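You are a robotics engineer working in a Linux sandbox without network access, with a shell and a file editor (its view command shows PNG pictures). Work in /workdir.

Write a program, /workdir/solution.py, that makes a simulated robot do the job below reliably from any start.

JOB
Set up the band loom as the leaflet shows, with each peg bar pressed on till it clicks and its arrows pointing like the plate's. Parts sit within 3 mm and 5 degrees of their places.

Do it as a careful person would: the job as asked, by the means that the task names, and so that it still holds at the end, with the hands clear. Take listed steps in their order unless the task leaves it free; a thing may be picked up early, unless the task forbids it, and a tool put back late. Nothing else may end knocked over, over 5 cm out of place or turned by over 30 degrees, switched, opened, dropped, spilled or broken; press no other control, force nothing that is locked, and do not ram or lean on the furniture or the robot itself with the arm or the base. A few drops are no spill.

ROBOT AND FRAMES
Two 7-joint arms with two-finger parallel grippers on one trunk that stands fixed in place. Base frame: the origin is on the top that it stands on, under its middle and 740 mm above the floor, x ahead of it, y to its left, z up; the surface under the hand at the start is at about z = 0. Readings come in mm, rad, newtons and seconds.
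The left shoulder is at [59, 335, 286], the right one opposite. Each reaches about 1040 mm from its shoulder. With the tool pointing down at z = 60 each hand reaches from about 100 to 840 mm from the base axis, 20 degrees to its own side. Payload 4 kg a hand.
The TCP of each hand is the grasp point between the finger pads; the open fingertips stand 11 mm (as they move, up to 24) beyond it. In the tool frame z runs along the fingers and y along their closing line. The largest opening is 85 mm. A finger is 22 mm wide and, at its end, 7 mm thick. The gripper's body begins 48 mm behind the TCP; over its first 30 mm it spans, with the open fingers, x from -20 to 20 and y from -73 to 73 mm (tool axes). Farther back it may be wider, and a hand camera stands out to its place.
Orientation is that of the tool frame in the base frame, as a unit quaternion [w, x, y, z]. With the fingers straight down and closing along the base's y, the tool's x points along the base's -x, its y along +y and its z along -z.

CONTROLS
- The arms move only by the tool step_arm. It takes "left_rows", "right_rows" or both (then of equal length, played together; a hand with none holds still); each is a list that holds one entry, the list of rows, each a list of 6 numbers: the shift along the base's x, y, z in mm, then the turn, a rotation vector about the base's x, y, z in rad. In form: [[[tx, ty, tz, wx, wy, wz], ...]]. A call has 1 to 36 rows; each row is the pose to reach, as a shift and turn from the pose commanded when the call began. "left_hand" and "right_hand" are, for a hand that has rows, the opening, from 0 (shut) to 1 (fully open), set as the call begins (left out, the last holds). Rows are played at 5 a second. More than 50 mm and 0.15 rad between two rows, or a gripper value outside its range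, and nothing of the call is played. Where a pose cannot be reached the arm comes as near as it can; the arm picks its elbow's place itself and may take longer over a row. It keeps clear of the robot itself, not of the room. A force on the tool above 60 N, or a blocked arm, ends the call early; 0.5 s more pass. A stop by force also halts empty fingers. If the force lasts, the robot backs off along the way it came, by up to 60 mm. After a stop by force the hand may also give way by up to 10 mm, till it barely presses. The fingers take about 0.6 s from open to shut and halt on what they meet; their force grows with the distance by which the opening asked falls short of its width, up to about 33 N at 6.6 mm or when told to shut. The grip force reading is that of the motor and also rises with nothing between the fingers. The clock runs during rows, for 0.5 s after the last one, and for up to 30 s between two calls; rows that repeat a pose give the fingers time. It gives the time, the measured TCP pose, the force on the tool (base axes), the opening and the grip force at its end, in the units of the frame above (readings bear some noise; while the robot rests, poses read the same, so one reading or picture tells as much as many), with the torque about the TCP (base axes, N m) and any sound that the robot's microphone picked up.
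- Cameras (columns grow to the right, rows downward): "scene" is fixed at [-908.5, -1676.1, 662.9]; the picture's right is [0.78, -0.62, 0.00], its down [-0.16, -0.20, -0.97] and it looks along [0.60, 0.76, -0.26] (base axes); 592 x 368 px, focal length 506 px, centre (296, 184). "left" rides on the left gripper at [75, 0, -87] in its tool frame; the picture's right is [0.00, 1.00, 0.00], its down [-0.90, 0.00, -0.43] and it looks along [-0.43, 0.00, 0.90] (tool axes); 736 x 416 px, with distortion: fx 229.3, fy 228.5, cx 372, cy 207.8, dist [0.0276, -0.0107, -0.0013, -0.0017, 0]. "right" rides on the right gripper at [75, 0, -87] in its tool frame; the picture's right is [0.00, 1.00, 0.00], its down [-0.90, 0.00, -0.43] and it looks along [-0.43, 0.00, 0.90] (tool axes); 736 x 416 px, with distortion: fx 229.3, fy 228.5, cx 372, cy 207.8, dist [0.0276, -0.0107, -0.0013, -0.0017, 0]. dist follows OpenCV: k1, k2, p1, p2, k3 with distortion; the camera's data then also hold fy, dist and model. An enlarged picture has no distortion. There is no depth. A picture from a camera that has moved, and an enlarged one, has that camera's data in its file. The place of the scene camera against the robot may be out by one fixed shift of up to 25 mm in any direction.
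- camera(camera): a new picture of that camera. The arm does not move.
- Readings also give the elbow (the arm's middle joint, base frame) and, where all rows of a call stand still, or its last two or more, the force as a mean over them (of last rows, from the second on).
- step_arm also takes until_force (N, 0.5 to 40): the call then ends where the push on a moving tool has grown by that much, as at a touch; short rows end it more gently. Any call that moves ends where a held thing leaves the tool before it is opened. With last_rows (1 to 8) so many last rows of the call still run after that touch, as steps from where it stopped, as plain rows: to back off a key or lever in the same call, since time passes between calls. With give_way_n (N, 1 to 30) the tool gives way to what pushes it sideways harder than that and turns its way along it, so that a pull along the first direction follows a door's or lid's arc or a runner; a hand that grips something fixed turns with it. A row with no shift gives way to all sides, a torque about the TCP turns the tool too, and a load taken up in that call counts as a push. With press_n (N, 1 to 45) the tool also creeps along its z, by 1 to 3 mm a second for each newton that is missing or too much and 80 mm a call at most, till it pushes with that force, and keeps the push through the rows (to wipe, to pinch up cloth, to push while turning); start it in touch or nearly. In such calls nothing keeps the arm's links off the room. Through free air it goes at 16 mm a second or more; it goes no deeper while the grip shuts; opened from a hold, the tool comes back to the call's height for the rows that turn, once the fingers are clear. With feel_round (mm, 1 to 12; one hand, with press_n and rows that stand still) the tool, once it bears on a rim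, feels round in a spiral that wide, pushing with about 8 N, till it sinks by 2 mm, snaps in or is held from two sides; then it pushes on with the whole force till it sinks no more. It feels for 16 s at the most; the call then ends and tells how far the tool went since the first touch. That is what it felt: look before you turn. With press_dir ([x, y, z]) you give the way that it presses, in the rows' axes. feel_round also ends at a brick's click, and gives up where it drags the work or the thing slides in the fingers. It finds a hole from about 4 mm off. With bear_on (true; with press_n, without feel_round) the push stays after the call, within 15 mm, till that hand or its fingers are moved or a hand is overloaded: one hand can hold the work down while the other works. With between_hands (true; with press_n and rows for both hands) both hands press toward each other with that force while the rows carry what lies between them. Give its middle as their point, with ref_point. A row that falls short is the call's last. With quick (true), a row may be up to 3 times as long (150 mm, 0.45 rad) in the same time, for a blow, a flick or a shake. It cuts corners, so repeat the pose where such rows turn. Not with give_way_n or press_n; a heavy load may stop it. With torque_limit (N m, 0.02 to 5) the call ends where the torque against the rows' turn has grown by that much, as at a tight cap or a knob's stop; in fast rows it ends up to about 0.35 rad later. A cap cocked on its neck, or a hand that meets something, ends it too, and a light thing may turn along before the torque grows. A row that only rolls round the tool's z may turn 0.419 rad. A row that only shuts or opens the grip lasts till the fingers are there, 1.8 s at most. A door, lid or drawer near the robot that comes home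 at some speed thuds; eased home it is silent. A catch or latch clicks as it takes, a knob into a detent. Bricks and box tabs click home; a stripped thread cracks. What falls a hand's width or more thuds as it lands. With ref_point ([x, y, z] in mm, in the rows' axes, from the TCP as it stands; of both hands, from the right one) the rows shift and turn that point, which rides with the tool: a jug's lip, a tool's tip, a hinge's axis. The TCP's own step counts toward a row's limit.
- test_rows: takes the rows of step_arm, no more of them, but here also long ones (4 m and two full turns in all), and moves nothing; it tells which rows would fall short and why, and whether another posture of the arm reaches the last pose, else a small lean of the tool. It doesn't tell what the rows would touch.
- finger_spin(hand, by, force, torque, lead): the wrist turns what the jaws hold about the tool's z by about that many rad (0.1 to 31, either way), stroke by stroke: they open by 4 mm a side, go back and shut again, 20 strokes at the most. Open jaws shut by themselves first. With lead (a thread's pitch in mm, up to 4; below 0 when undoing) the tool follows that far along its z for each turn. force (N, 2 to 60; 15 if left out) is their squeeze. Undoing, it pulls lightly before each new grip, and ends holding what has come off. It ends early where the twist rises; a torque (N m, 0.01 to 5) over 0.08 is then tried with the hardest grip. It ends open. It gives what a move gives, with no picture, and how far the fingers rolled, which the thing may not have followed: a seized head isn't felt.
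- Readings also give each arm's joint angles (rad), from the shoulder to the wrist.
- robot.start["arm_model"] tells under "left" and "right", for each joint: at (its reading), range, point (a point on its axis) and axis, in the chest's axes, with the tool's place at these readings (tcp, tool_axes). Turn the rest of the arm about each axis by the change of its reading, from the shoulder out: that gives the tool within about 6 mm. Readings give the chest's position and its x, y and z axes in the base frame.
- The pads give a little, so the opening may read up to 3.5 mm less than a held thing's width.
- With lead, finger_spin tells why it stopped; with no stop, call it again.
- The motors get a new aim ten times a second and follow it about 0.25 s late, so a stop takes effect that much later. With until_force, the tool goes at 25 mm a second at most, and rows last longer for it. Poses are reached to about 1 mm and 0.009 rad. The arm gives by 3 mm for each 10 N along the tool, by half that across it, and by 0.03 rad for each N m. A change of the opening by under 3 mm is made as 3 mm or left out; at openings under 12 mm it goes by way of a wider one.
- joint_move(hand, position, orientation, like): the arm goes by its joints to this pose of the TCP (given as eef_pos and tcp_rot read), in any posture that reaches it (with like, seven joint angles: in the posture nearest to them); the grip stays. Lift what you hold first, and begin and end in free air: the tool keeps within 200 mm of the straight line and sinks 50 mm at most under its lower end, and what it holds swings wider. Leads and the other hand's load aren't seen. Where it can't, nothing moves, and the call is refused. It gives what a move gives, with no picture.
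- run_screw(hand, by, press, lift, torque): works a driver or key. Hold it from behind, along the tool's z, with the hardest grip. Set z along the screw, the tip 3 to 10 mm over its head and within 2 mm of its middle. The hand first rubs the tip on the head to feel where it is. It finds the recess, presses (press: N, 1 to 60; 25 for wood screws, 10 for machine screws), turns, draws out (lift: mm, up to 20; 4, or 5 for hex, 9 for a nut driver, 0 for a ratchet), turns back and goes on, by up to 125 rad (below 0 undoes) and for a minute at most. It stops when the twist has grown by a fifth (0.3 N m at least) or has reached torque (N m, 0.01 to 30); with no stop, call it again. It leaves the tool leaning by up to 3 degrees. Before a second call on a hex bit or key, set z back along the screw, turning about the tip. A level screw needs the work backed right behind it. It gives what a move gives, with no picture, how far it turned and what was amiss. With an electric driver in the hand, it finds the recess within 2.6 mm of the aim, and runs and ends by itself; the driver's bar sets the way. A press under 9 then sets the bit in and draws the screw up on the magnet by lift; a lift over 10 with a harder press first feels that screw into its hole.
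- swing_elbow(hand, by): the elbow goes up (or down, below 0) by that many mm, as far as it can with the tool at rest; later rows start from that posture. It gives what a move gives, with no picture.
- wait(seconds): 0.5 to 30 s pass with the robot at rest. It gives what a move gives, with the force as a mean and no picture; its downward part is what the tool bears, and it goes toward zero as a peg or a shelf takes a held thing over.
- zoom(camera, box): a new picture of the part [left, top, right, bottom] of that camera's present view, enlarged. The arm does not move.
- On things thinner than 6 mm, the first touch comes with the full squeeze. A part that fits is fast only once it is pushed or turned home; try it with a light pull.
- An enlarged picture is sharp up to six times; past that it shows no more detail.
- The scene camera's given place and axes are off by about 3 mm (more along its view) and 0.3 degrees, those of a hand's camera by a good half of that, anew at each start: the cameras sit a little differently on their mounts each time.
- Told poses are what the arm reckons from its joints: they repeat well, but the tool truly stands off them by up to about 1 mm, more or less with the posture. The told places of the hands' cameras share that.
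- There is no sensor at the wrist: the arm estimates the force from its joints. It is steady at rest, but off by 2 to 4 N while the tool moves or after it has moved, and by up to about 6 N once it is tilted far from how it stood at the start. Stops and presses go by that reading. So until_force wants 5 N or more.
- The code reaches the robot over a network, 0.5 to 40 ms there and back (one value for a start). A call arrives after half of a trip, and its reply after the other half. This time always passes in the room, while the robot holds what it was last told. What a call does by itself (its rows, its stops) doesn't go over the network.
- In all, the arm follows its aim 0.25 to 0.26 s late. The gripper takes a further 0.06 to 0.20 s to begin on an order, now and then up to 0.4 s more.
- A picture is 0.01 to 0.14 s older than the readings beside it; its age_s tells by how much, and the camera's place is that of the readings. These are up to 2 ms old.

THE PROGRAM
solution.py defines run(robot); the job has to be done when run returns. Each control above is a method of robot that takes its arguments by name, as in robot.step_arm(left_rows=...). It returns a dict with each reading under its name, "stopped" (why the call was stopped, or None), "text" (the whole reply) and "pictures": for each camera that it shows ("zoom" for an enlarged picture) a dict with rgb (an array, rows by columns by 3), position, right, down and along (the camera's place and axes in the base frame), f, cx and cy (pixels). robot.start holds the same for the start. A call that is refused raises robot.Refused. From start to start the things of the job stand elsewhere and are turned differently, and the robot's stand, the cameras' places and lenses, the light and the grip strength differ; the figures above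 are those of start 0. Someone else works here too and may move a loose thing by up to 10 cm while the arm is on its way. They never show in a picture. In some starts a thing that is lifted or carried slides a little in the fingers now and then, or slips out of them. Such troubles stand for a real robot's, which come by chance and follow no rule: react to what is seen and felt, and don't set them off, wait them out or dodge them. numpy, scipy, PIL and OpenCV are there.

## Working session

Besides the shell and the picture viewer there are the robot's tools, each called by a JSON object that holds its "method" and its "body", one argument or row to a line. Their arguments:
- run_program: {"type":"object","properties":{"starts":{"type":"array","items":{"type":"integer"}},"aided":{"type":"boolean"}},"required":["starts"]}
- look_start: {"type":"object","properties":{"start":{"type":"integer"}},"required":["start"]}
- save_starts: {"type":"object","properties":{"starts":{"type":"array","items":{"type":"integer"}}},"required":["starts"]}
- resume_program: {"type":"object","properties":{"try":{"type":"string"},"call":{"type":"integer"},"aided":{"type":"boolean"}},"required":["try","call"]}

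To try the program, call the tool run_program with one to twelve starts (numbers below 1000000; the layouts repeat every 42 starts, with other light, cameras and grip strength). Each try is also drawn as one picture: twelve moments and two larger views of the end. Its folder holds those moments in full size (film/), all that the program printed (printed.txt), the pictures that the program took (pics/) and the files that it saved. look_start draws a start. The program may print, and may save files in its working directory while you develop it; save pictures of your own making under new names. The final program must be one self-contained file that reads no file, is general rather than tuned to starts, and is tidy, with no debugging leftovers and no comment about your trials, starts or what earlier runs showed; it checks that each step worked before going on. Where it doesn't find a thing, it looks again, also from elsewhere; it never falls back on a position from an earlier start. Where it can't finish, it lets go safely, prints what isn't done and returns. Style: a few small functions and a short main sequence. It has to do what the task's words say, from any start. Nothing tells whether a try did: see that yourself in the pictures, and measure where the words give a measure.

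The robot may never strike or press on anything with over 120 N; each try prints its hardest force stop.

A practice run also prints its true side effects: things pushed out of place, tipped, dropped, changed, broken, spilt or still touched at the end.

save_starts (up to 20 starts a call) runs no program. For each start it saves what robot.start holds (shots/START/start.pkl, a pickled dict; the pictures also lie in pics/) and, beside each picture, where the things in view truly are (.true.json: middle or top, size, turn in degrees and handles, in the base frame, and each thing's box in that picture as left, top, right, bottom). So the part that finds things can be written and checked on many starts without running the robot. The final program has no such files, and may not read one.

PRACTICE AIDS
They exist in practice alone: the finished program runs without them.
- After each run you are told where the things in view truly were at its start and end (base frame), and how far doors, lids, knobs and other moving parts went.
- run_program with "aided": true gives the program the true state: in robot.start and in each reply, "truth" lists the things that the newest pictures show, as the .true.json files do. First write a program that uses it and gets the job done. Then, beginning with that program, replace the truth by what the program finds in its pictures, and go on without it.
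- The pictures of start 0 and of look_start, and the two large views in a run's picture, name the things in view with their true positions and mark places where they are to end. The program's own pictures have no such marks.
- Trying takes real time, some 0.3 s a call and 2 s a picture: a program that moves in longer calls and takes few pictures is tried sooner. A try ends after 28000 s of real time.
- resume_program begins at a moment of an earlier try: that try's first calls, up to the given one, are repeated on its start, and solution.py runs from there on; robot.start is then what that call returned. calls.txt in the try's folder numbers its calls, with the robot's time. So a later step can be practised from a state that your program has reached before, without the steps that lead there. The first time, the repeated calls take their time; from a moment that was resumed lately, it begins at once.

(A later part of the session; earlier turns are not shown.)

```bash
cd /workdir && cat src/00_head.py src/10_kit.py src/15_vision.py
```

```text
"""Sets up the band loom as its leaflet shows: 15 peg bars, then the hook and the two cups.

Lengths are in mm. Poses are 4x4 matrices in the base frame.
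"""
import copy
import heapq
import itertools
from collections import Counter
from contextlib import suppress
from dataclasses import dataclass, replace
from functools import cached_property, lru_cache

import cv2
import numpy as np
from scipy.spatial.transform import Rotation

cv2.setNumThreads(1)


# ---------------------------------------------------------------- poses

def spin(axis, angles):
    """Rotation matrices about a coordinate axis (0, 1, 2), for angles in rad."""
    c, s = np.cos(angles), np.sin(angles)
    i, j = (axis + 1) % 3, (axis + 2) % 3
    R = np.zeros(np.shape(angles) + (3, 3))
    R[..., axis, axis] = 1
    R[..., i, i], R[..., i, j], R[..., j, i], R[..., j, j] = c, -s, s, c
    return R


def pose(x=0.0, y=0.0, z=0.0, yaw=0.0, pitch=0.0, roll=0.0):
    """A shift followed by turns (degrees) about z, y and x."""
    T = np.eye(4)
    T[:3, :3] = spin(2, np.radians(yaw)) @ spin(1, np.radians(pitch)) @ spin(0, np.radians(roll))
    T[:3, 3] = x, y, z
    return T


def twist(v):
    """The pose of a shift v[:3] and a rotation vector v[3:]."""
    T = np.eye(4)
    T[:3, :3] = cv2.Rodrigues(np.array(v[3:], float))[0]
    T[:3, 3] = v[:3]
    return T


def shifted(T, by):
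    T = T.copy()
    T[..., :3, 3] += by
    return T


def heading(T):
    return np.degrees(np.arctan2(T[1, 0], T[0, 0]))


def levelled(T):
    """The same place and heading, flat on the table."""
    return pose(*T[:2, 3], yaw=heading(T))


def apply(T, points):
    return points @ np.swapaxes(T[..., :3, :3], -1, -2) + T[..., None, :3, 3]


def change(A, B):
    """Shift and rotation vector, in base axes, that lead from A to B."""
    turn = Rotation.from_matrix(B[:3, :3] @ A[:3, :3].T).as_rotvec()
    return np.r_[B[:3, 3] - A[:3, 3], turn]


def gap(A, B):
    """Distance (mm) and angle (degrees) between two poses."""
    d = change(A, B)
    return np.linalg.norm(d[:3]), np.degrees(np.linalg.norm(d[3:]))


inv, norm = np.linalg.inv, np.linalg.norm
UP = np.array([0.0, 0.0, 1.0])
DOWN = pose(roll=180)       # fingers down, camera on the +x side


class Setback(Exception):
    """A step did not work; the job goes on with a fresh look."""


# ---------------------------------------------------------------- the kit
# Shapes are lists of convex solids. Each thing's z points up from its underside; its x points
# along the arrows (plate, bars), toward the shaft (hook) or toward the dovetail (cups).

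def prism(outline, *levels):
    return np.array([(x, y, z) for x, y in outline for z in levels], float)


def mirrored(outline):
    return list(outline) + [(x, -y) for x, y in outline]


def arc(x, y, radius, start=0, end=330):
    angles = np.radians(np.arange(start, end + 1, 30))
    return list(zip(x + radius * np.cos(angles), y + radius * np.sin(angles)))


def cuboid(x, y, z):
    return np.array(list(itertools.product(x, y, z)), float)


def peg_places(pegs):
    return 20 * np.arange(pegs) - 10 * (pegs - 1)


def bar_shape(pegs):
    end = 10 * pegs - 0.5
    solids = [prism(mirrored([(-end, 8), (end - 4, 8), (end, 4)]), 0, 9)]
    for x in peg_places(pegs):
        for rings in (((9, 5), (11.3, 4.2), (14, 2.9)), ((14, 2.9), (24.3, 2.9)), ((24.5, 4.2), (25.7, 4.1))):
            solids.append(np.vstack([prism(arc(x, 0, r, 30), z) for z, r in rings]))
    return solids


def cup_shape():
    return [prism(mirrored(arc(16.3, 21.3, 5.6, 0, 90) + arc(-16.3, 21.3, 5.6, 90, 180)), 0, 25.2),
            prism(mirrored([(21, 7.8), (32, 13.2)]), 0, 13)]


def handle_shape():
    return [np.vstack([prism(mirrored([(-43, 5.9), (43, 5.9)]), 2, 11), prism(mirrored([(-43, 4), (43, 4)]), 0, 13),
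                       prism(mirrored([(-44.8, 4), (44.8, 4)]), 2, 11)])]


def plate_shape():
    far = arc(118, 89, 6, 0, 90) + arc(-118, 89, 6, 90, 180) + [(x, NOTCH_Y + 14.1) for x in (-124, 124)]
    near = arc(118, -89, 6, 270, 360) + arc(-118, -89, 6, 180, 270) + [(x, NOTCH_Y - 14.1) for x in (-124, 124)]
    lip = np.array([(114, 14.1), (124, 9.3), (124, 16), (114, 16)])
    lips = [lip * (sx, sy) + (0, NOTCH_Y) for sx in (1, -1) for sy in (1, -1)]
    middle = [(x, y) for x in (-114, 114) for y in (-10, 35)]
    return [prism(outline, 0, PLATE_TOP) for outline in [middle, far, near] + lips]


def pad_shape():
    """The open finger pads in the tool frame, as the hand's camera sees them."""
    return [cuboid((-10.55, 8.4), (s * 42.6, s * 49.6), (-19, 11.3)) for s in (1, -1)]


def hand_shape(opening):
    """What the hand hides from its camera, in the tool frame."""
    tip, half = fingertip(opening), opening / 2
    finger = [cuboid((-11, 11), (half + 0.5, half + 14), (tip - 45, tip + 1)),
              np.vstack([cuboid((-16, 16), (half + 1, half + 28), (tip - 42,)), cuboid((-22, 22), (10, 75), (-70,))])]
    return finger + [solid * (1, -1, 1) for solid in finger] + [cuboid((-35, 35), (-45, 45), (-62, -75))]


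PLATE_TOP, NOTCH_Y, HOOK_Y = 8.0, 13.0, -81.0
ARROW = [prism(mirrored(outline), PLATE_TOP) + (0, HOOK_Y, 0) for outline in ([(58, 4), (91, 4)], [(90, 10), (112, 0)])]
PEGS = {"green": 2, "purple": 3, "pink": 4}
SHAPES = {colour: bar_shape(pegs) for colour, pegs in PEGS.items()}
SHAPES.update(blue=cup_shape(), yellow=cup_shape(), orange=handle_shape(), plate=plate_shape())
LYING = [pose(z=8, roll=roll) @ pose(z=-13) for roll in (90, -90)]
RESTS = {colour: [pose()] + LYING if colour in PEGS else [pose()] for colour in SHAPES}    # ways to lie still
CORNERS = {colour: np.vstack(shape) for colour, shape in SHAPES.items()}
MIDDLES = {colour: (corners.min(0) + corners.max(0)) / 2 for colour, corners in CORNERS.items()}


@lru_cache
def bulk(colour):
    """Points all over a part."""
    shares = np.linspace(0, 0.5, 9)[:, None, None, None]
    points = np.vstack([(solid + shares * (solid[:, None] - solid)).reshape(-1, 3) for solid in SHAPES[colour]])
    return points[np.unique(points // 2, axis=0, return_index=True)[1]]


def slot_rows(*rows):
    """The colour and place on the plate of each bar in these (y, colours) rows."""
    slots = []
    for y, colours in rows:
        lengths = np.array([20 * PEGS[colour] for colour in colours])
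        middles = lengths.cumsum() - lengths / 2 - lengths.sum() / 2
        slots += [Slot(colour, pose(x, y, PLATE_TOP)) for colour, x in zip(colours, middles)]
    return slots


@dataclass(eq=False)
class Slot:
    colour: str
    place: np.ndarray       # in the plate's frame


OUTER, INNER, MIDDLE = ("green", "pink", "green"), ("purple",) * 3, ("pink", "green", "pink")
LEAFLET = [slot_rows((77, OUTER), (45, INNER), (13, MIDDLE)),
           slot_rows((-19, INNER), (-51, OUTER)),
           [Slot("orange", pose(-53, HOOK_Y, 12)), Slot("blue", pose(146.6, NOTCH_Y, yaw=180)),
            Slot("yellow", pose(-146.6, NOTCH_Y))]]
LANES = (61, 29, -3, -35)      # midway between the rows
SLOTS = [slot for step in LEAFLET for slot in step]
STOCK = Counter(slot.colour for slot in SLOTS)
KIT_HALF_WIDTH = 400        # farther than this to the right of the plate, things belong to another kit

# ---------------------------------------------------------------- pictures

# Tints are (log red/green, log blue/green), counted from the tint of the table's wood.
TINTS = {"wood": (0, 0), "paper": (-0.07, 0.17), "plate": (-0.11, 0.41), "green": (-0.6, 0.07),
         "purple": (0.11, 0.7), "pink": (0.42, 0.55), "blue": (-0.6, 0.78), "yellow": (0.15, -0.95),
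         "orange": (0.42, -0.6), "teal": (-0.95, 0.33)}
NAMES, TINT_TABLE = list(TINTS), np.array(list(TINTS.values()), np.float32)
WOOD, PAPER, PLATE = 0, 1, 2
LOOK_ALIKE = {"purple": "pink", "pink": "purple"}     # in shade or gloss
STRETCH = np.float32([1.7, 1])
GLOSSY_BELOW = {"plate": 7.9, "blue": 12.9, "yellow": 12.9}   # lower down, their walls mirror the table
ON_TABLE = (30, 30, 0.01, 1e-4, 1e-4, 0.5)      # how far a fit may shift (mm) and turn (rad) a thing
NEARLY_LEVEL = (10, 10, 1.5, 0.006, 0.006, 0.1)
IN_HAND = (4, 0.2, 0.02, 1e-4, 1e-4, 1e-4)


def sample(image, uv):
    uv = uv.astype(np.float32)
    return cv2.remap(image, uv[..., 0], uv[..., 1], cv2.INTER_LINEAR)


def raw_tint(rgb):
    logs = np.log(rgb + 4.0, dtype=np.float32)
    return logs[..., ::2] - logs[..., 1:2]


def wood_tint(rgb):
    """The tint of the table in a camera that looks down at it."""
    pixels = rgb[:200:3, 150:-150:3].reshape(-1, 3)
    tints = raw_tint(pixels[(pixels[:, 1] > 50) & (pixels[:, 0] < 250)])
    tints = tints[(np.abs(tints - (0.155, -0.32)) < (0.1, 0.12)).all(1)]
    wood = np.percentile(tints, 35, axis=0)
    for _ in range(3):
        wood = np.median(tints[norm(tints - wood, axis=1) < 0.06], 0)
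    return wood.astype(np.float32)


def camera_pose(picture):
    T = pose(*picture["position"])
    T[:3, :3] = Rotation.from_matrix(np.c_[picture["right"], picture["down"], picture["along"]]).as_matrix()
    return T


class Shot:
    """A picture without distortion, and the camera that took it."""

    def __init__(self, picture, camera, wood):
        self.camera, self.wood = camera, wood
        self.f, self.centre = picture["f"], np.array([picture["cx"], picture["cy"]]) - 0.5
        rgb = np.ascontiguousarray(picture["rgb"])
        if "dist" in picture:
            K = np.array([[self.f, 0, self.centre[0]], [0, picture["fy"], self.centre[1]], [0, 0, 1]])
            square = np.array([[self.f, 0, self.centre[0]], [0, self.f, self.centre[1]], [0, 0, 1]])
            rgb = cv2.undistort(rgb, K, np.array(picture["dist"], float), None, square)
        self.rgb = rgb.astype(np.float32)
        self.hidden = np.pad(rgb[1:-1, 1:-1].max(2) == 0, 1, constant_values=True).astype(np.uint8)

    def project(self, points):
        local = (points - self.camera[:3, 3]) @ self.camera[:3, :3]
        return local[..., :2] / np.maximum(local[..., 2:], 10) * self.f + self.centre

    def locate(self, uv, z):
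        """The points at height z that these pixels show."""
        rays = np.concatenate([(uv - self.centre) / self.f, np.ones_like(uv[..., :1])], -1) @ self.camera[:3, :3].T
        return self.camera[:3, 3] + rays * (z - self.camera[2, 3]) / np.minimum(rays[..., 2:], -0.05)

    def grain(self, point):
        """The width of a pixel at a point."""
        return norm(point - self.camera[:3, 3]) / self.f

    def draw(self, shape, T, mask=None):
        mask = np.zeros_like(self.hidden) if mask is None else mask
        for solid in shape:
            corners = apply(T, solid)
            ahead = (corners - self.camera[:3, 3]) @ self.camera[:3, 2] - 10
            front, behind = corners[ahead > 0], corners[ahead <= 0]
            share = ahead[ahead > 0, None] / (ahead[ahead > 0, None] - ahead[ahead <= 0])
            cuts = (front[:, None] + share[..., None] * (behind - front[:, None])).reshape(-1, 3)
            if len(front):
                uv = np.round(16 * self.project(np.vstack([front, cuts]))).astype(np.int32)
                cv2.fillConvexPoly(mask, cv2.convexHull(uv), 1, shift=4)
        return mask

    def distances(self, rgb):
        """How far pixels are from each tint; gloss may have paled them part of the way to white."""
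        u, v = np.moveaxis((raw_tint(rgb) - self.wood - TINT_TABLE[PAPER]) * STRETCH, -1, 0).copy()
        found = []
        for k, (a, b) in enumerate((TINT_TABLE - TINT_TABLE[PAPER]) * STRETCH):
            depth = np.clip((a * u + b * v) / (a * a + b * b), 0.65, 1.1) if NAMES[k] in STOCK else 1
            found.append(cv2.magnitude(u - depth * a, v - depth * b))
        return np.stack(found)

    @cached_property
    def labels(self):
        return self.distances(self.rgb).argmin(0)

    def likeness(self, rgb, colour):
        """How far the pixels of some lines have a colour, from 0 to 1."""
        if colour == "dark":
            grey = rgb.mean(2)
            low, high = grey.min(1, keepdims=True), grey.max(1, keepdims=True)
            return (high - grey) / np.maximum(high - low, high / 2 + 1)
        d, own = self.distances(rgb), np.isin(NAMES, (colour, LOOK_ALIKE.get(colour, colour)))
        return np.clip(0.5 + 4 * (d[~own].min(0) - d[own].min(0)), 0, 1)

    def outline(self, shape, T, spacing):
        """Points along the visible outline of a shape, with their outward normals in the picture."""
        points, normals, hulls = [], [], []
        for solid in shape:
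            corners = apply(T, solid)
            uv = self.project(corners)
            a = cv2.convexHull(uv.astype(np.float32), returnPoints=False)[:, 0]
            b = np.roll(a, -1)
            lengths = norm(uv[b] - uv[a], axis=1) + 1e-6
            outward = (uv[b] - uv[a])[:, ::-1] * (1, -1) / lengths[:, None]
            ends = lengths.cumsum()
            along = np.arange(spacing / 2, ends[-1], max(spacing, ends[-1] / 300))
            k = np.searchsorted(ends, along)
            points.append(corners[b[k]] + ((ends[k] - along) / lengths[k])[:, None] * (corners[a[k]] - corners[b[k]]))
            normals.append(outward[k])
            hulls.append((outward.T, (outward * uv[a]).sum(1)))
        points, normals = np.vstack(points), np.vstack(normals)
        outside = self.project(points) + np.array([0.1, 3])[:, None, None] * normals
        seen = sample(1 - self.hidden, outside).all(0)
        for outward, limit in hulls:
            seen &= (outside @ outward > limit).any(2).all(0)
        return points[seen], normals[seen]

    def edges(self, uv, normals, colour, reach):
        """How far along each normal the colour really ends, and how clear that edge is."""
        t = np.arange(-reach - 4, reach + 5)
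        rgb = sample(self.rgb, uv[:, None] + t[:, None] * normals[:, None])
        like = self.likeness(rgb, colour)
        drop = (like[:, 1:-7] + like[:, 2:-6] - like[:, 6:-2] - like[:, 7:-1]) / 2
        sharp = (like[:, 3:-5] - like[:, 5:-3]) / 2
        best = (drop + sharp - 0.3 * np.abs(t[4:-4]) / reach).argmax(1)
        rows = np.arange(len(uv))
        window = rgb[rows[:, None], best[:, None] + np.arange(9)]
        inner, outer = window[:, :2].mean(1), window[:, 7:].mean(1)
        foreign = outer - inner
        if colour != "dark":        # leave out what shading alone could make of the inner colour
            foreign -= inner * ((foreign * inner).sum(1) / ((inner ** 2).sum(1) + 1e-6))[:, None]
        contrast = norm(foreign, axis=1) + 1e-6
        share = 1 - np.einsum("nkc,nc->nk", window[:, 2:7] - inner[:, None], foreign) / contrast[:, None] ** 2
        offset = t[4:-4][best] - 2.5 + np.clip(share, -0.1, 1.1).sum(1)
        return offset, (drop[rows, best] > 0.45) * np.minimum(contrast / 20, 1)

    def fit(self, shape, colour, T, freedom=ON_TABLE, reaches=(8, 5, 3, 3), axes=np.eye(3)):
        """Moves a shape till its outline lies on the edges of a colour; also tells the share that does."""
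        start, spread, agreed = T, np.r_[freedom, 0.5], 0.0
        middle = shape[0].mean(0)
        for reach in reaches:
            points, normals = self.outline(shape, T, 3.0)
            sure = (points - T[:3, 3]) @ T[:3, 2] > GLOSSY_BELOW.get(colour, -np.inf)
            points, normals = points[sure], normals[sure]
            if len(points) < 12:
                return T, 0.0
            uv, pivot = self.project(points), apply(T, middle[None])[0]
            offset, weight = self.edges(uv, normals, colour, reach)
            depth = (points - self.camera[:3, 3]) @ self.camera[:3, 2]
            slope = np.c_[normals * self.f, -((uv - self.centre) * normals).sum(1)] / depth[:, None]
            slope = slope @ self.camera[:3, :3].T
            J = np.c_[slope @ axes, np.cross(points - pivot, slope) @ axes, np.ones(len(uv))] * spread
            gone = change(start @ pose(*middle), T @ pose(*middle)).reshape(2, 3) @ axes
            prior, step = np.r_[gone.ravel(), 0] / spread, np.zeros(7)
            for scale in (reach, reach / 2, reach / 5):
                w = weight / (1 + ((offset - J @ step) / scale) ** 2) ** 2
                step = np.linalg.solve(J.T @ (w[:, None] * J) + np.eye(7), J.T @ (w * offset) - prior)
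            agreed = np.mean((weight > 0) & (np.abs(offset - J @ step) < 1))
            shift, turn = (step * spread)[:6].reshape(2, 3) @ axes.T
            T = pose(*pivot + shift) @ twist(np.r_[0, 0, 0, turn]) @ pose(*-pivot) @ T
        return T, agreed


# ---------------------------------------------------------------- finding things

@dataclass(eq=False)
class Part:
    colour: str
    pose: np.ndarray
    score: float = 1.0      # how well it matched its picture
    grain: float = 9.0      # mm per pixel there
    askew: bool = False     # it lies on or against something else

    @property
    def centre(self):
        return apply(self.pose, MIDDLES[self.colour][None])[0]


def blobs(shot, colour, also=None):
    """Masks and contours of the patches of a colour that are about as large as its thing."""
    own, length = shot.labels == NAMES.index(colour), np.ptp(CORNERS[colour][:, 0])
    patch = ((own | (shot.labels == NAMES.index(also or colour))) & (shot.hidden == 0)).astype(np.uint8)
    for contour in cv2.findContours(patch, cv2.RETR_EXTERNAL, cv2.CHAIN_APPROX_NONE)[0]:
        rim = shot.locate(contour[:, 0].astype(float), 10)[:, :2].astype(np.float32)
        if len(rim) > 20 and 0.5 * length < 2 * cv2.minEnclosingCircle(rim)[1] < 1.4 * length + 50:
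            blob = cv2.drawContours(np.zeros_like(patch), [contour], 0, 1, -1)
            ring = cv2.dilate(blob, np.ones((11, 11))) > cv2.dilate(blob, np.ones((7, 7)))
            if own[blob > 0].mean() > 0.3 and np.mean(shot.labels[ring] == WOOD) > 0.3:
                yield blob, contour[:, 0].astype(float)


def overlap(shot, colour, T, blob):
    drawn = cv2.subtract(shot.draw(SHAPES[colour], T), shot.hidden)
    return cv2.countNonZero(drawn & blob) / max(cv2.countNonZero(drawn | blob), 1)


def guesses(shot, colour, contour):
    """Resting poses whose outlines have about the extent of a contour, in every direction."""
    angles = np.radians(np.arange(0, 360, 15))
    rays = np.array([np.cos(angles), np.sin(angles)])
    middle = (contour.min(0) + contour.max(0)) / 2
    turns = np.array([pose(*shot.locate(middle, 10)[:2], yaw=yaw) for yaw in range(0, 360, 10)])
    found = []
    for rest in RESTS[colour]:
        misfit = (contour @ rays).max(0) - (shot.project(apply(turns @ rest, CORNERS[colour])) @ rays).max(1)
        shift = misfit @ rays.T / 12
        cost = (misfit - shift @ rays).std(1)
        for k in np.flatnonzero((cost < np.roll(cost, 1)) & (cost <= np.roll(cost, -1))):
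            found.append((cost[k], shifted(turns[k] @ rest, shot.locate(middle + shift[k], 10) - shot.locate(middle, 10))))
    found.sort(key=lambda guess: guess[0])
    return [T for cost, T in found[:6] if cost < 2 * found[0][0] + 0.5]


def shaft_contrast(shot, T):
    """How much a thin line ahead of the hook's handle stands out from its sides."""
    line = np.array([[(x, y, 6.5) for x in range(52, 90, 2)] for y in (-7, 0, 7)], float)
    tint = raw_tint(sample(shot.rgb, shot.project(apply(T, line))))[..., 1]
    return np.median(tint[1] - np.maximum(tint[0], tint[2]))


def identify(shot, colour, blob, contour):
    """The resting pose that explains a blob best."""
    grain = shot.grain(shot.locate(contour[0], 10))
    reach = int(2 + 4 / grain)
    fits = [shot.fit(SHAPES[colour], colour, T, reaches=(reach, reach // 2 + 1, 3))
            for T in guesses(shot, colour, contour)]
    best, agreed = max(fits, key=lambda fit: overlap(shot, colour, fit[0], blob))
    if colour == "orange":
        best = max((best, best @ pose(yaw=180)), key=lambda T: shaft_contrast(shot, T))
    elif colour in PEGS:
        best = max((best, best @ pose(yaw=180)), key=lambda T: overlap(shot, colour, T, blob))
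    return Part(colour, best, overlap(shot, colour, best, blob) * min(0.6 + agreed, 1), grain)


def find_parts(shot):
    """The parts that lie on the table, wholly in view."""
    border = cv2.dilate(shot.hidden, np.ones((5, 5)))
    found = [identify(shot, colour, blob, contour) for colour in STOCK for also in {None, LOOK_ALIKE.get(colour)}
             for blob, contour in blobs(shot, colour, also) if not (blob & border).any()]
    found.sort(key=lambda part: -part.score)
    return [part for k, part in enumerate(found)
            if part.score > 0.72 and all(norm(part.centre - better.centre) > 14 for better in found[:k])]


def triangulate(shots, masks):
    """The point nearest to the rays through the middles of the masks."""
    across, origins = [], []
    for shot, mask in zip(shots, masks):
        ray = shot.locate(np.argwhere(mask).mean(0)[::-1], 0) - shot.camera[:3, 3]
        across.append(np.eye(3) - np.outer(ray, ray) / (ray @ ray))
        origins.append(across[-1] @ shot.camera[:3, 3])
    return np.linalg.solve(sum(across), sum(origins))


def identify_askew(shots, masks, colour):
    """The pose, of any kind, that best explains the masks in several pictures."""
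    middle, random = pose(*MIDDLES[colour]), np.random.default_rng(0)

    def rated(T):
        return np.mean([overlap(shot, colour, T @ inv(middle), mask) for shot, mask in zip(shots, masks)]), T

    centre = triangulate(shots, masks)
    trials = [rated(pose(*centre, yaw=yaw, roll=roll)) for yaw in range(0, 180, 20) for roll in range(0, 360, 45)]
    for keep, size in ((10, 1), (6, 0.6), (3, 0.35), (2, 0.2), (1, 0.1)):
        trials = sorted(trials, key=lambda trial: -trial[0])[:keep]
        for k, _ in itertools.product(range(keep), range(60)):
            step = size * random.normal(0, (8, 4, 4, 0.5, 0.25, 0.2)) * (random.random(6) < 0.5)
            trials[k] = max(trials[k], rated(trials[k][1] @ twist(step)), key=lambda trial: trial[0])
    score, T = trials[0]
    return Part(colour, T @ inv(middle), score, askew=True)
```

```bash
cd /workdir && cat src/20_kin.py src/25_room.py src/30_arm.py src/40_table.py
```

```text
# ---------------------------------------------------------------- the robot's shape

UPPER_ARM, FOREARM, HAND = 420.8, 314.4, 309.5
SHOULDER = {"left": np.array([60.0, 330, 286]), "right": np.array([60.0, -330, 286])}
JOINT_SIGN = {"left": np.array([-1, 1, 1, 1, 1, 1, 1]), "right": np.array([1, 1, -1, 1, -1, 1, -1])}
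JOINT_LOW = np.array([-2.2, -0.7, -1.7, 0.35, -2.5, 0.3, -2.93])
JOINT_HIGH = np.array([2.2, 1.7, 1.7, 2.48, 2.5, 1.95, 2.93])
SWINGS = (0.0, -0.5, 0.5, -1.0, 1.0)    # choices of the third joint, which swings the elbow
FLANGE = np.diag([-1.0, -1, 1])


def forward(side, q):
    """Tool poses and elbow places for rows of joint angles."""
    upper = spin(2, q[:, 0]) @ spin(1, q[:, 1])
    fore = upper @ spin(2, q[:, 2]) @ spin(1, q[:, 3])
    R = fore @ spin(2, q[:, 4]) @ spin(1, q[:, 5]) @ spin(2, q[:, 6]) @ FLANGE
    elbow = SHOULDER[side] + UPPER_ARM * upper[:, :, 2]
    T = np.tile(np.eye(4), (len(q), 1, 1))
    T[:, :3, :3], T[:, :3, 3] = R, elbow + FOREARM * fore[:, :, 2] + HAND * R[:, :, 2]
    return T, elbow


def inverse(side, T, swing):
    """Joint angles for tool poses and elbow swings; NaN where out of reach."""
    w = T[..., :3, 3] - HAND * T[..., :3, 2] - SHOULDER[side]
    with np.errstate(invalid="ignore"):
        q4 = np.arccos(((w ** 2).sum(-1) - UPPER_ARM ** 2 - FOREARM ** 2) / (2 * UPPER_ARM * FOREARM))
        q3, q4 = np.broadcast_arrays(swing, q4)
        out, aside = FOREARM * np.sin(q4) * np.cos(q3), FOREARM * np.sin(q4) * np.sin(q3)
        ahead = np.sqrt(w[..., 0] ** 2 + w[..., 1] ** 2 - aside ** 2)
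        q1 = np.arctan2(w[..., 1], w[..., 0]) - np.arctan2(aside, ahead)
        q2 = np.arctan2(ahead, w[..., 2]) - np.arctan2(out, UPPER_ARM + FOREARM * np.cos(q4))
        fore = spin(2, q1) @ spin(1, q2) @ spin(2, q3) @ spin(1, q4)
        M = np.swapaxes(fore, -1, -2) @ T[..., :3, :3] @ FLANGE
        return np.stack([q1, q2, q3, q4, np.arctan2(M[..., 1, 2], M[..., 0, 2]), np.arccos(M[..., 2, 2]),
                         np.arctan2(M[..., 2, 1], -M[..., 2, 0])], -1)


def within_limits(q, allowance=0.0):
    return ((q > JOINT_LOW - allowance) & (q < JOINT_HIGH + allowance)).all(-1)


def predict(side, q, poses):
    """The joint path of step_arm along tool poses: it always takes the smallest joint step."""
    path = [q]
    for goal in poses:
        for _ in range(2):
            T = forward(side, q + np.vstack([np.zeros(7), 1e-4 * np.eye(7)]))[0]
            moves = np.concatenate([T[1:], goal[None]])
            turns = moves[:, :3, :3] @ T[0, :3, :3].T
            d = np.c_[(moves - T[0])[:, :3, 3] / 1000, (turns - turns.transpose(0, 2, 1))[:, [2, 0, 1], [1, 2, 0]] / 2]
            J = d[:7].T / 1e-4
            q = q + J.T @ np.linalg.solve(J @ J.T + 1e-5 * np.eye(6), d[7])
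        path.append(q)


def fingertip(opening):
    """How far the fingertips stand beyond the TCP."""
    return np.sqrt(57.15 ** 2 - (opening / 2 - 5) ** 2) - 32.2


def hand_balls(opening):
    """Balls (x, y, z, radius with margin) that wrap the hand, in the tool frame."""
    tip, half = fingertip(opening), opening / 2
    finger = [(x, half + 3.5, tip - 3.5, 3.5) for x in (-7.5, 0, 7.5)]
    finger += [(x, half + 6, tip - back, 7.5) for x in (-4, 4) for back in (14, 24, 34)]
    finger += [(x, y, z, 17) for x in (-5, 5) for y, z in ((half + 16, tip - 54), (half / 2 + 38, -56))]
    finger += [(0, 58, -78, 21), (-47, 8, -84, 18), (-47, 8, -104, 18), (82, 6, -97, 26), (58, 26, -147, 26)]
    body = [(0, 0, -74, 30), (55, 0, -115, 18)] + [(0, 0, -z, 48) for z in (120, 155, 190, 230, 270)]
    return np.array(finger + [(x, -y, z, r) for x, y, z, r in finger] + body + [(0, 0, -HAND, 62)])


def robot_balls(side, q, hand):
    """Centres and radii of the balls round an arm and its hand, for rows of joint angles."""
    T, elbow = forward(side, q)
    wrist = T[:, :3, 3] - HAND * T[:, :3, 2]
    links = [SHOULDER[side] + t * (elbow - SHOULDER[side]) for t in (0.5, 0.67, 0.84, 1)]
    links += [elbow + t * (wrist - elbow) for t in (0.2, 0.4, 0.6, 0.8)]
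    centres = np.concatenate([apply(T, hand[:, :3]), np.stack(links, 1)], 1)
    return centres, np.r_[hand[:, 3], 80, 80, 85, 90, 80, 65, 62, 62]


def block(T, half, radius=0.0):
    """An obstacle: a box with these half sizes, grown by a radius."""
    return np.r_[T[:3, :3].ravel(), T[:3, 3] @ T[:3, :3], half, radius]


def box_round(points, T):
    return block(T @ pose(*(points.min(0) + points.max(0)) / 2), np.ptp(points, axis=0) / 2)


def block_corners(b):
    return (cuboid(*np.outer(b[12:15] + b[15], (-1, 1))) + b[9:12]) @ b[:9].reshape(3, 3).T


def rod(a, b, radius):
    a, b = np.array(a, float), np.array(b, float)
    d = b - a
    T = pose(*(a + b) / 2, yaw=np.degrees(np.arctan2(d[1], d[0])), pitch=-np.degrees(np.arcsin(d[2] / norm(d))))
    return block(T, (norm(d) / 2, 0, 0), radius)


def clearance(centres, radii, blocks):
    """The least distance between each set of balls and the obstacles."""
    B = np.array(blocks, np.float32)
    axes = B[:, :9].reshape(-1, 3, 3).transpose(1, 2, 0).reshape(3, -1)
    local = (centres.astype(np.float32) @ axes).reshape(centres.shape[:2] + (3, len(B)))
    out = np.abs(local - B[:, 9:12].T) - B[:, 12:15].T
    distance = np.sqrt((np.maximum(out, 0) ** 2).sum(2)) + np.minimum(out.max(2), 0) - B[:, 15]
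    return (distance.min(2) - radii).min(1)


TRUNK = [rod((0, 0, -40), (0, 0, 15), 64), block(pose(-22, 0, 87), (102, 25, 18), 10),
         rod((0, 0, 100), (-165, 0, 720), 35), rod((-165, 0, 720), (-110, 0, 830), 70)]
TRUNK += [rod((60, y, 0), (60, y, 200), 54) for y in (330, -330)]
TRUNK += [rod((60, y, 230), (60, y, 300), 68) for y in (330, -330)]
TABLE = block(pose(z=-50), (3000, 3000, 49))

COLUMNS = [prism(arc(60, y, 52), 0, 330) for y in (330, -330)] + [prism(arc(0, 0, 58), 0, 50), cuboid((-125, 85), (-30, 30), (60, 110))]


def part_blocks(colour, T):
    """A part as obstacles: its body, and its pegs, dovetail or shaft."""
    body, *rest = SHAPES[colour]
    if colour in PEGS:
        return [box_round(body, T)] + [block(T @ pose(x, 0, 17), (1.7, 1.7, 6.5), 2.5) for x in peg_places(PEGS[colour])]
    return [box_round(body, T), box_round(rest[0] if rest else cuboid((45, 99), (-2, 8), (4, 9)), T)]


def plate_blocks(T):
    """The plate as obstacles: its slab, and the hook's cradles."""
    cradles = [block(T @ pose(x, HOOK_Y, 11), (half, 12, 11)) for x, half in ((-94, 10), (-18, 3))]
    return [block(T @ pose(z=PLATE_TOP / 2), (124, 95, PLATE_TOP / 2))] + cradles


def load_balls(colour, in_hand):
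    """Balls round a part that the hand carries."""
    body = SHAPES[colour][0]
    (back, _, low), (front, half, high) = body.min(0), body.max(0)
    xs = np.linspace(back + 6, 95 if colour == "orange" else front, 6)
    balls = [(x, y, (low + high) / 2, 8) for x in xs for y in {8 - half, half - 8}]
    balls += [(x, 0, 22, 5) for x in xs if colour in PEGS]
    return np.c_[apply(in_hand, np.array(balls)[:, :3]), np.array(balls)[:, 3]]

# ---------------------------------------------------------------- the room, from wide pictures

CELL = 5
GRID = np.stack(np.meshgrid(np.arange(-100.0, 1000, CELL), np.arange(-1100.0, 1100, CELL), 0, indexing="ij"), -1)[:, :, 0]


@lru_cache(16)
def from_above(shot):
    """A picture's colours and labels (-1 where unseen) on a grid over the table."""
    uv = shot.project(GRID)
    rgb = sample(shot.rgb, uv)
    return rgb, np.where(sample(1 - shot.hidden, uv) > 0, shot.distances(rgb).argmin(0), -1)


def morph(mask, operation, rows, columns):
    return cv2.morphologyEx(mask.astype(np.uint8), operation, np.ones((rows, columns), np.uint8)) > 0


def patches(mask):
    """The grid points of each connected patch."""
    count, index = cv2.connectedComponents(mask.astype(np.uint8))
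    return [GRID[index == k][:, :2].astype(np.float32) for k in range(1, count)]


def find_wall(shots, axis, beyond):
    """Where the table ends along x or y: at the farthest long dark line with paler paint behind it."""
    junction = np.zeros(GRID.shape[:2], bool)
    for shot in shots:
        rgb, labels = from_above(shot)
        blue, light = raw_tint(rgb)[..., 1] - shot.wood[1], np.log(rgb[..., 1] + 4)
        blue_before, blue_behind, light_before, light_behind, label_before, label_behind = (
            np.roll(image, cells, axis) for image in (blue, light, labels) for cells in (4, -3))
        junction |= ((label_before == WOOD) & (label_behind >= 0) & (blue_behind - blue_before > 0.06)
                     & ((light_before + light_behind) / 2 - light > 0.12))
    length = morph(junction, cv2.MORPH_DILATE, 2 - axis, 1 + axis).sum(1 - axis) * CELL
    places = GRID[:, 0, 0] if axis == 0 else GRID[0, :, 1]
    long = places[(length >= np.clip(0.8 * length[places > beyond].max(), 100, 300)) & (places > beyond)]
    return long[-1] - 3 * CELL if len(long) else beyond


def find_leaflets(shots, back_wall):
    """Obstacles for the leaflets, which lean back from a long white edge on the table."""
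    front = np.zeros(GRID.shape[:2], bool)
    for shot in shots:
        labels = from_above(shot)[1]
        covered = sum(np.roll(labels != WOOD, -cells, 0) for cells in range(16)) >= 14
        front |= (labels == PAPER) & (np.roll(labels, -1, 0) == PAPER) & (np.roll(labels, 1, 0) == WOOD) & covered
    front = morph(morph(front & (GRID[..., 0] > 300), cv2.MORPH_DILATE, 3, 1), cv2.MORPH_OPEN, 1, 15)
    leaflets = []
    for edge in patches(morph(front, cv2.MORPH_CLOSE, 1, 21)):
        slope, x = np.polyfit(edge[:, 1], edge[:, 0], 1)
        left = edge[:, 1].max()
        right = min(edge[:, 1].min(), left - 420)
        y = (left + right) / 2
        if edge[:, 0].mean() < back_wall - 60 and np.ptp(edge[:, 1]) > 100:
            sheet = pose(x + slope * y - CELL / 2, y, yaw=-np.degrees(np.arctan(slope)), pitch=30)
            leaflets.append(block(sheet @ pose(100, 0, 135), (100, (left - right) / 2 + 8, 185)))
    return leaflets


def find_plate(shots):
    """The pose of the plate, or None."""
    views = np.array([from_above(shot)[1] for shot in shots])
    best, most = None, 0.5
    for points in patches((views == PLATE).any(0) & ~(views == WOOD).any(0)):
        (x, y), size, yaw = cv2.minAreaRect(points)
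        if np.abs(np.sort(size) - (190, 248)).max() > 30:
            continue
        ends = [pose(x, y, yaw=yaw + turn + 90 * (size[0] < size[1])) for turn in (0, 180)]
        arrow = max(ends, key=lambda T: sum(np.sum(shot.labels[shot.draw(ARROW, T) > shot.hidden] == PAPER) for shot in shots))
        for shot in shots:
            T, agreed = shot.fit(SHAPES["plate"], "plate", arrow)
            agreed *= np.mean(sample(1 - shot.hidden, shot.project(apply(T, CORNERS["plate"]))[None])) ** 0.5
            if agreed > most:
                best, most = T, agreed
    return best


def find_clutter(shots, known):
    """Obstacles, strip by strip, for whatever stands on the table besides the known obstacles."""
    seen, bare = np.zeros((2,) + GRID.shape[:2], bool)
    for shot in shots:
        rgb, labels = from_above(shot)
        grey = rgb[..., 1].astype(np.uint8)
        near = (labels >= 0) & (norm(GRID - shot.camera[:3, 3], axis=2) < 620) & (GRID[..., 0] > 100)
        seen |= near
        bare |= near & (labels == WOOD) & (grey > 0.75 * cv2.medianBlur(grey, 15))
    away = np.zeros(GRID.shape[:2])
    away[seen & ~bare] = clearance(GRID[seen & ~bare][:, None] + 10 * UP, 0, known)
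    index = cv2.connectedComponents((away > 10).astype(np.uint8))[1]
    clutter = np.isin(index, np.flatnonzero(np.bincount(index[away > 28], minlength=1) >= 6))
    strip = np.arange(len(GRID))[:, None] // 6
    blocks = []
    for k in np.unique(strip[clutter.any(1)]):
        for points in patches(morph(clutter & (strip == k), cv2.MORPH_CLOSE, 7, 9)):
            blocks.append(block(pose(*(points.min(0) + points.max(0)) / 2), (*np.ptp(points, axis=0) / 2, 55), 5))
    return blocks


# ---------------------------------------------------------------- moving an arm

class Arm:
    """One arm with its gripper and camera."""

    def __init__(self, robot, side):
        self.robot, self.side, self.clicks = robot, side, 0
        self.read(robot.start)
        self.aim = self.tool        # the pose last commanded, from which rows count
        self.hover = None           # the pose from which the hand went down
        self.lens = robot.start["pictures"][side]
        self.eye = inv(self.tool) @ camera_pose(self.lens)
        self.wood, self.calibrated = None, False
        self.load, self.in_hand = None, None    # the part in the fingers and its pose in the tool frame

    def read(self, reply):
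        w, x, y, z = reply[self.side + "_tcp_rot"]
        self.tool = pose(*reply[self.side + "_eef_pos"])
        self.tool[:3, :3] = Rotation.from_quat([x, y, z, w]).as_matrix()
        self.joints = JOINT_SIGN[self.side] * reply[self.side + "_joint angles"]
        self.opening = reply[self.side + "_grip_width"]
        self.clicks += "snap" in reply.get("heard", "")

    def call(self, control, **arguments):
        """Makes a move; tells why it was stopped or refused, if it was."""
        try:
            reply = control(**arguments)
        except self.robot.Refused as refusal:
            return str(refusal)
        self.read(reply)
        return reply["stopped"]

    def posture(self):
        """The joint angles of the simple arm model at the present tool pose."""
        q = inverse(self.side, self.tool, self.joints[2])
        return q if np.abs(q - self.joints).max() < 0.3 else self.joints

    def play(self, poses, opening=None, step=49.0, **options):
        """Moves straight from pose to pose; tells why the arm stopped early, if it did."""
        if opening is not None:
            options[self.side + "_hand"] = float(np.clip(opening / 85, 0, 1))
        poses = [T for a, b in zip([self.aim, *poses], poses) for T in straight(a, b, step)]
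        for first in range(0, len(poses), 36):
            rows = poses[first:first + 36]
            options[self.side + "_rows"] = [[change(self.aim, T).tolist() for T in rows]]
            stopped = self.call(self.robot.step_arm, **options)
            far, turn = gap(self.tool, rows[-1])
            self.aim = self.tool if stopped or "press_n" in options or far > 3 or turn > 1.5 else rows[-1]
            if stopped:
                return stopped
        return None

    def grip(self, opening):
        """Sets the fingers, with the tool at rest."""
        return self.play([self.aim] * 2, opening)

    def back_off(self):
        """Goes back up to where the hand came down from."""
        return None if self.hover is None else self.play([self.hover], step=15)

    def set_joints(self, q, goal):
        x, y, z, w = Rotation.from_matrix(goal[:3, :3]).as_quat().tolist()
        stopped = self.call(self.robot.joint_move, hand=self.side, position=goal[:3, 3].tolist(),
                            orientation=[w, x, y, z], like=(JOINT_SIGN[self.side] * q).tolist())
        self.aim = self.tool
        return stopped

    def follow(self, way, is_clear, then=(), opening=None):
        """Moves along a joint path, by rows if the elbow will behave and else by joint moves."""
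        poses = forward(self.side, way)[0]
        rows, last, self.hover = [], self.aim, None
        for T, following in zip(poses, poses[1:]):
            far, turn = gap(last, following)
            if far > 47 or turn > 8.2:
                rows.append(last := T)
        rows.append(poses[-1])
        likely = predict(self.side, way[0], rows + list(then))
        smooth = np.abs(np.diff(likely[:len(rows) + 1], axis=0)).max() < 0.4
        if smooth and is_clear(likely[:len(rows) + 1], likely[len(rows):]):
            return self.play(rows, opening)
        covered = np.r_[0, np.abs(np.diff(way, axis=0)).max(1).cumsum()]
        legs = int(covered[-1] / 0.8) + 1
        for k in range(1, legs + 1):
            i = np.abs(covered - covered[-1] * k / legs).argmin()
            if stopped := self.set_joints(way[i], poses[i]):
                return stopped
        return self.play([poses[-1]], opening)

    def zoom(self, at, span):
        size, f = np.array(self.lens["rgb"].shape[1::-1]), self.lens["f"]
        local = apply(inv(self.tool @ self.eye), at[None])[0]
        half = size / size[1] * np.clip(span * f / local[2], 40, size[1] / 2)
        middle = np.clip(local[:2] / local[2] * f + (self.lens["cx"], self.lens["cy"]), half, size - half)
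        box = np.r_[middle - half, middle + half].round().astype(int).tolist()
        return self.robot.zoom(camera=self.side, box=box)["pictures"]["zoom"]

    def look(self, at=None, span=75.0, hide_load=True):
        """A wide picture, or an enlarged one that shows at least this span round a point."""
        picture = self.robot.camera(camera=self.side)["pictures"][self.side] if at is None else self.zoom(at, span)
        turned = camera_pose(picture) @ inv(self.eye)
        self.tool = shifted(turned, (self.tool - turned)[:3, 3])
        if at is None and self.opening > 84 and not self.calibrated:
            self.calibrate(picture)
        shot = Shot(picture, self.tool @ self.eye, self.wood)
        shot.draw(hand_shape(self.opening), self.tool, shot.hidden)
        shot.draw(COLUMNS, np.eye(4), shot.hidden)
        if self.load and hide_load:
            shot.draw(SHAPES[self.load.colour], self.tool @ self.in_hand, shot.hidden)
        return shot

    def calibrate(self, picture):
        """Learns the table's tint, and from the open finger pads where the camera truly sits."""
        self.wood = wood_tint(picture["rgb"])
        shot = Shot(picture, self.tool @ self.eye, self.wood)
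        outer = [cuboid((4, 14), (s * 47.6, s * 72), (-50, 17)) for s in (1, -1)]
        roots = [cuboid((-15, 15), (s * 39, s * 72), (-50, -18)) for s in (1, -1)]
        shot.draw(outer + roots, self.tool, shot.hidden)
        pads, agreed = shot.fit(pad_shape(), "dark", self.tool, (5, 5, 5, 1e-4, 1e-4, 1e-4), (10, 6, 4, 3, 3))
        self.calibrated = agreed > 0.6
        if self.calibrated:
            self.eye = inv(self.tool) @ shifted(shot.camera, (self.tool - pads)[:3, 3])

    def blocks(self, q):
        """This arm as an obstacle to the other one."""
        (T,), (elbow,) = forward(self.side, q[None])
        wrist = T[:3, 3] - HAND * T[:3, 2]
        return [rod(SHOULDER[self.side], elbow, 75), rod(elbow, wrist, 65), rod(wrist, T[:3, 3], 60),
                block(T @ pose(20, 0, -70), (80, 75, 95), 15)]


def straight(start, goal, step):
    """Poses along the straight way to a goal, close enough together for rows."""
    d = change(start, goal)
    n = int(max(norm(d[:3]) / step, norm(d[3:]) / 0.147)) + 1
    return [twist(np.r_[start[:3, 3], 0, 0, 0] + d * k / n) @ shifted(start, -start[:3, 3]) for k in range(1, n + 1)]


def joint_line(*postures):
    legs = [np.linspace(a, b, int(np.abs(b - a).max() / 0.012) + 2)[1:] for a, b in zip(postures, postures[1:])]
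    return np.vstack([postures[0]] + legs)


# ---------------------------------------------------------------- what is where

class Table:
    """All that is known about the things on the table."""

    def __init__(self):
        self.walls, self.leaflets, self.clutter = [], [], []    # obstacles
        self.left_wall = None
        self.plate = self.plate_at_first = None
        self.loose = []
        self.filled = []        # slots that hold their part
        self.doubt = None       # a place where things may not be as they are thought to be
        self.failed = []        # tool poses from which a move went wrong

    def things(self, but=None):
        """The colour and pose of each part."""
        return ([(part.colour, part.pose) for part in self.loose if part is not but]
                + [(slot.colour, self.plate @ slot.place) for slot in self.filled if slot is not but])

    def fixtures(self):
        return TRUNK + self.walls + self.leaflets + self.clutter

    def obstacles(self, but=None):
        blocks = [TABLE] + self.fixtures() + ([] if self.plate is None else plate_blocks(self.plate))
        return blocks + [b for colour, T in self.things(but) for b in part_blocks(colour, T)]

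    def missing(self):
        return STOCK - Counter(colour for colour, _ in self.things())

    def failures(self, place, within):
        return sum(norm(tool[:3, 3] - place) < within for tool in self.failed)

    def near(self, colour, place, within):
        """The loose part of a colour that lies nearest to a place."""
        parts = [part for part in self.loose if part.colour == colour and norm(part.centre - place) < within]
        return min(parts, key=lambda part: norm(part.centre - place), default=None)

    def lose(self, part, place=None):
        self.doubt = part.centre if place is None else place
        self.loose = [other for other in self.loose if other is not part]

    def move_plate(self, T):
        for part in self.loose:
            if part.askew and (np.abs(apply(inv(self.plate), part.centre[None])[0, :2]) < (124, 95)).all():
                part.pose = T @ inv(self.plate) @ part.pose
        self.plate = T

    def hide_filled(self, shot, colours=STOCK):
        for slot in self.filled:
            if slot.colour in colours:
                shot.draw(SHAPES[slot.colour], self.plate @ slot.place, shot.hidden)

    def forget(self, shot):
        """Forgets the loose parts in whose places a picture shows the bare table or plate."""
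        for part in self.loose:
            there = shot.draw(SHAPES[part.colour], part.pose) > 0
            bare = np.isin(shot.labels[there], (WOOD, PLATE)) & (shot.hidden[there] == 0)
            if len(bare) > 100 and bare.mean() > 0.75:
                self.lose(part)

    def note(self, shot):
        """Takes in the parts that a picture shows lying on the table."""
        self.hide_filled(shot)
        seen = []
        for found in find_parts(shot):
            part = self.near(found.colour, found.centre, 22)
            if part is None:
                self.loose.append(part := found)
            elif found.grain < max(1.2 * part.grain, 0.5):
                part.pose, part.score, part.grain, part.askew = found.pose, found.score, found.grain, False
            seen.append(part)
        self.forget(shot)
        return seen

    def add_askew(self, part):
        """Takes in a part that lies on something, which may be its slot."""
        for slot in SLOTS:
            far, turn = gap(part.pose, self.plate @ slot.place)
            if slot.colour == part.colour and slot not in self.filled and far < 2.5 and min(turn, 180 - turn) < 6:
                return self.filled.append(slot)
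        return self.loose.append(part)

    def unexplained(self, shot, colour):
        """Hides the known things in a picture; gives the mask of the largest patch of a colour that is left."""
        own = shot.labels == NAMES.index(colour)
        shot.draw([block_corners(b) for b in self.leaflets + self.clutter], np.eye(4), shot.hidden)
        for other, T in self.things():
            rim = 1 + 2 * int(np.ceil(1.5 / shot.grain(T[:3, 3])))
            shot.hidden |= morph(shot.draw(SHAPES[other], T), cv2.MORPH_DILATE, rim, rim) & (~own | (other == colour))
        grain = shot.grain(shot.locate(shot.centre, 0))
        speck, gaps = max(2, round(2 / grain)), round(25 / grain)
        own = morph(own & (shot.hidden == 0), cv2.MORPH_OPEN, speck, speck)
        count, index = cv2.connectedComponents(morph(own, cv2.MORPH_CLOSE, gaps, gaps).astype(np.uint8))
        places = shot.locate(np.argwhere(own)[:, ::-1], 15)
        in_kit = (norm(places - self.plate[:3, 3], axis=1) < 600) & (places[:, 1] > self.plate[1, 3] - KIT_HALF_WIDTH)
        areas = np.bincount(index[own], in_kit & (places[:, 0] > -70), count) * grain ** 2
        return (own & (index == areas.argmax())).astype(np.uint8) if areas.max() > 100 else None
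```

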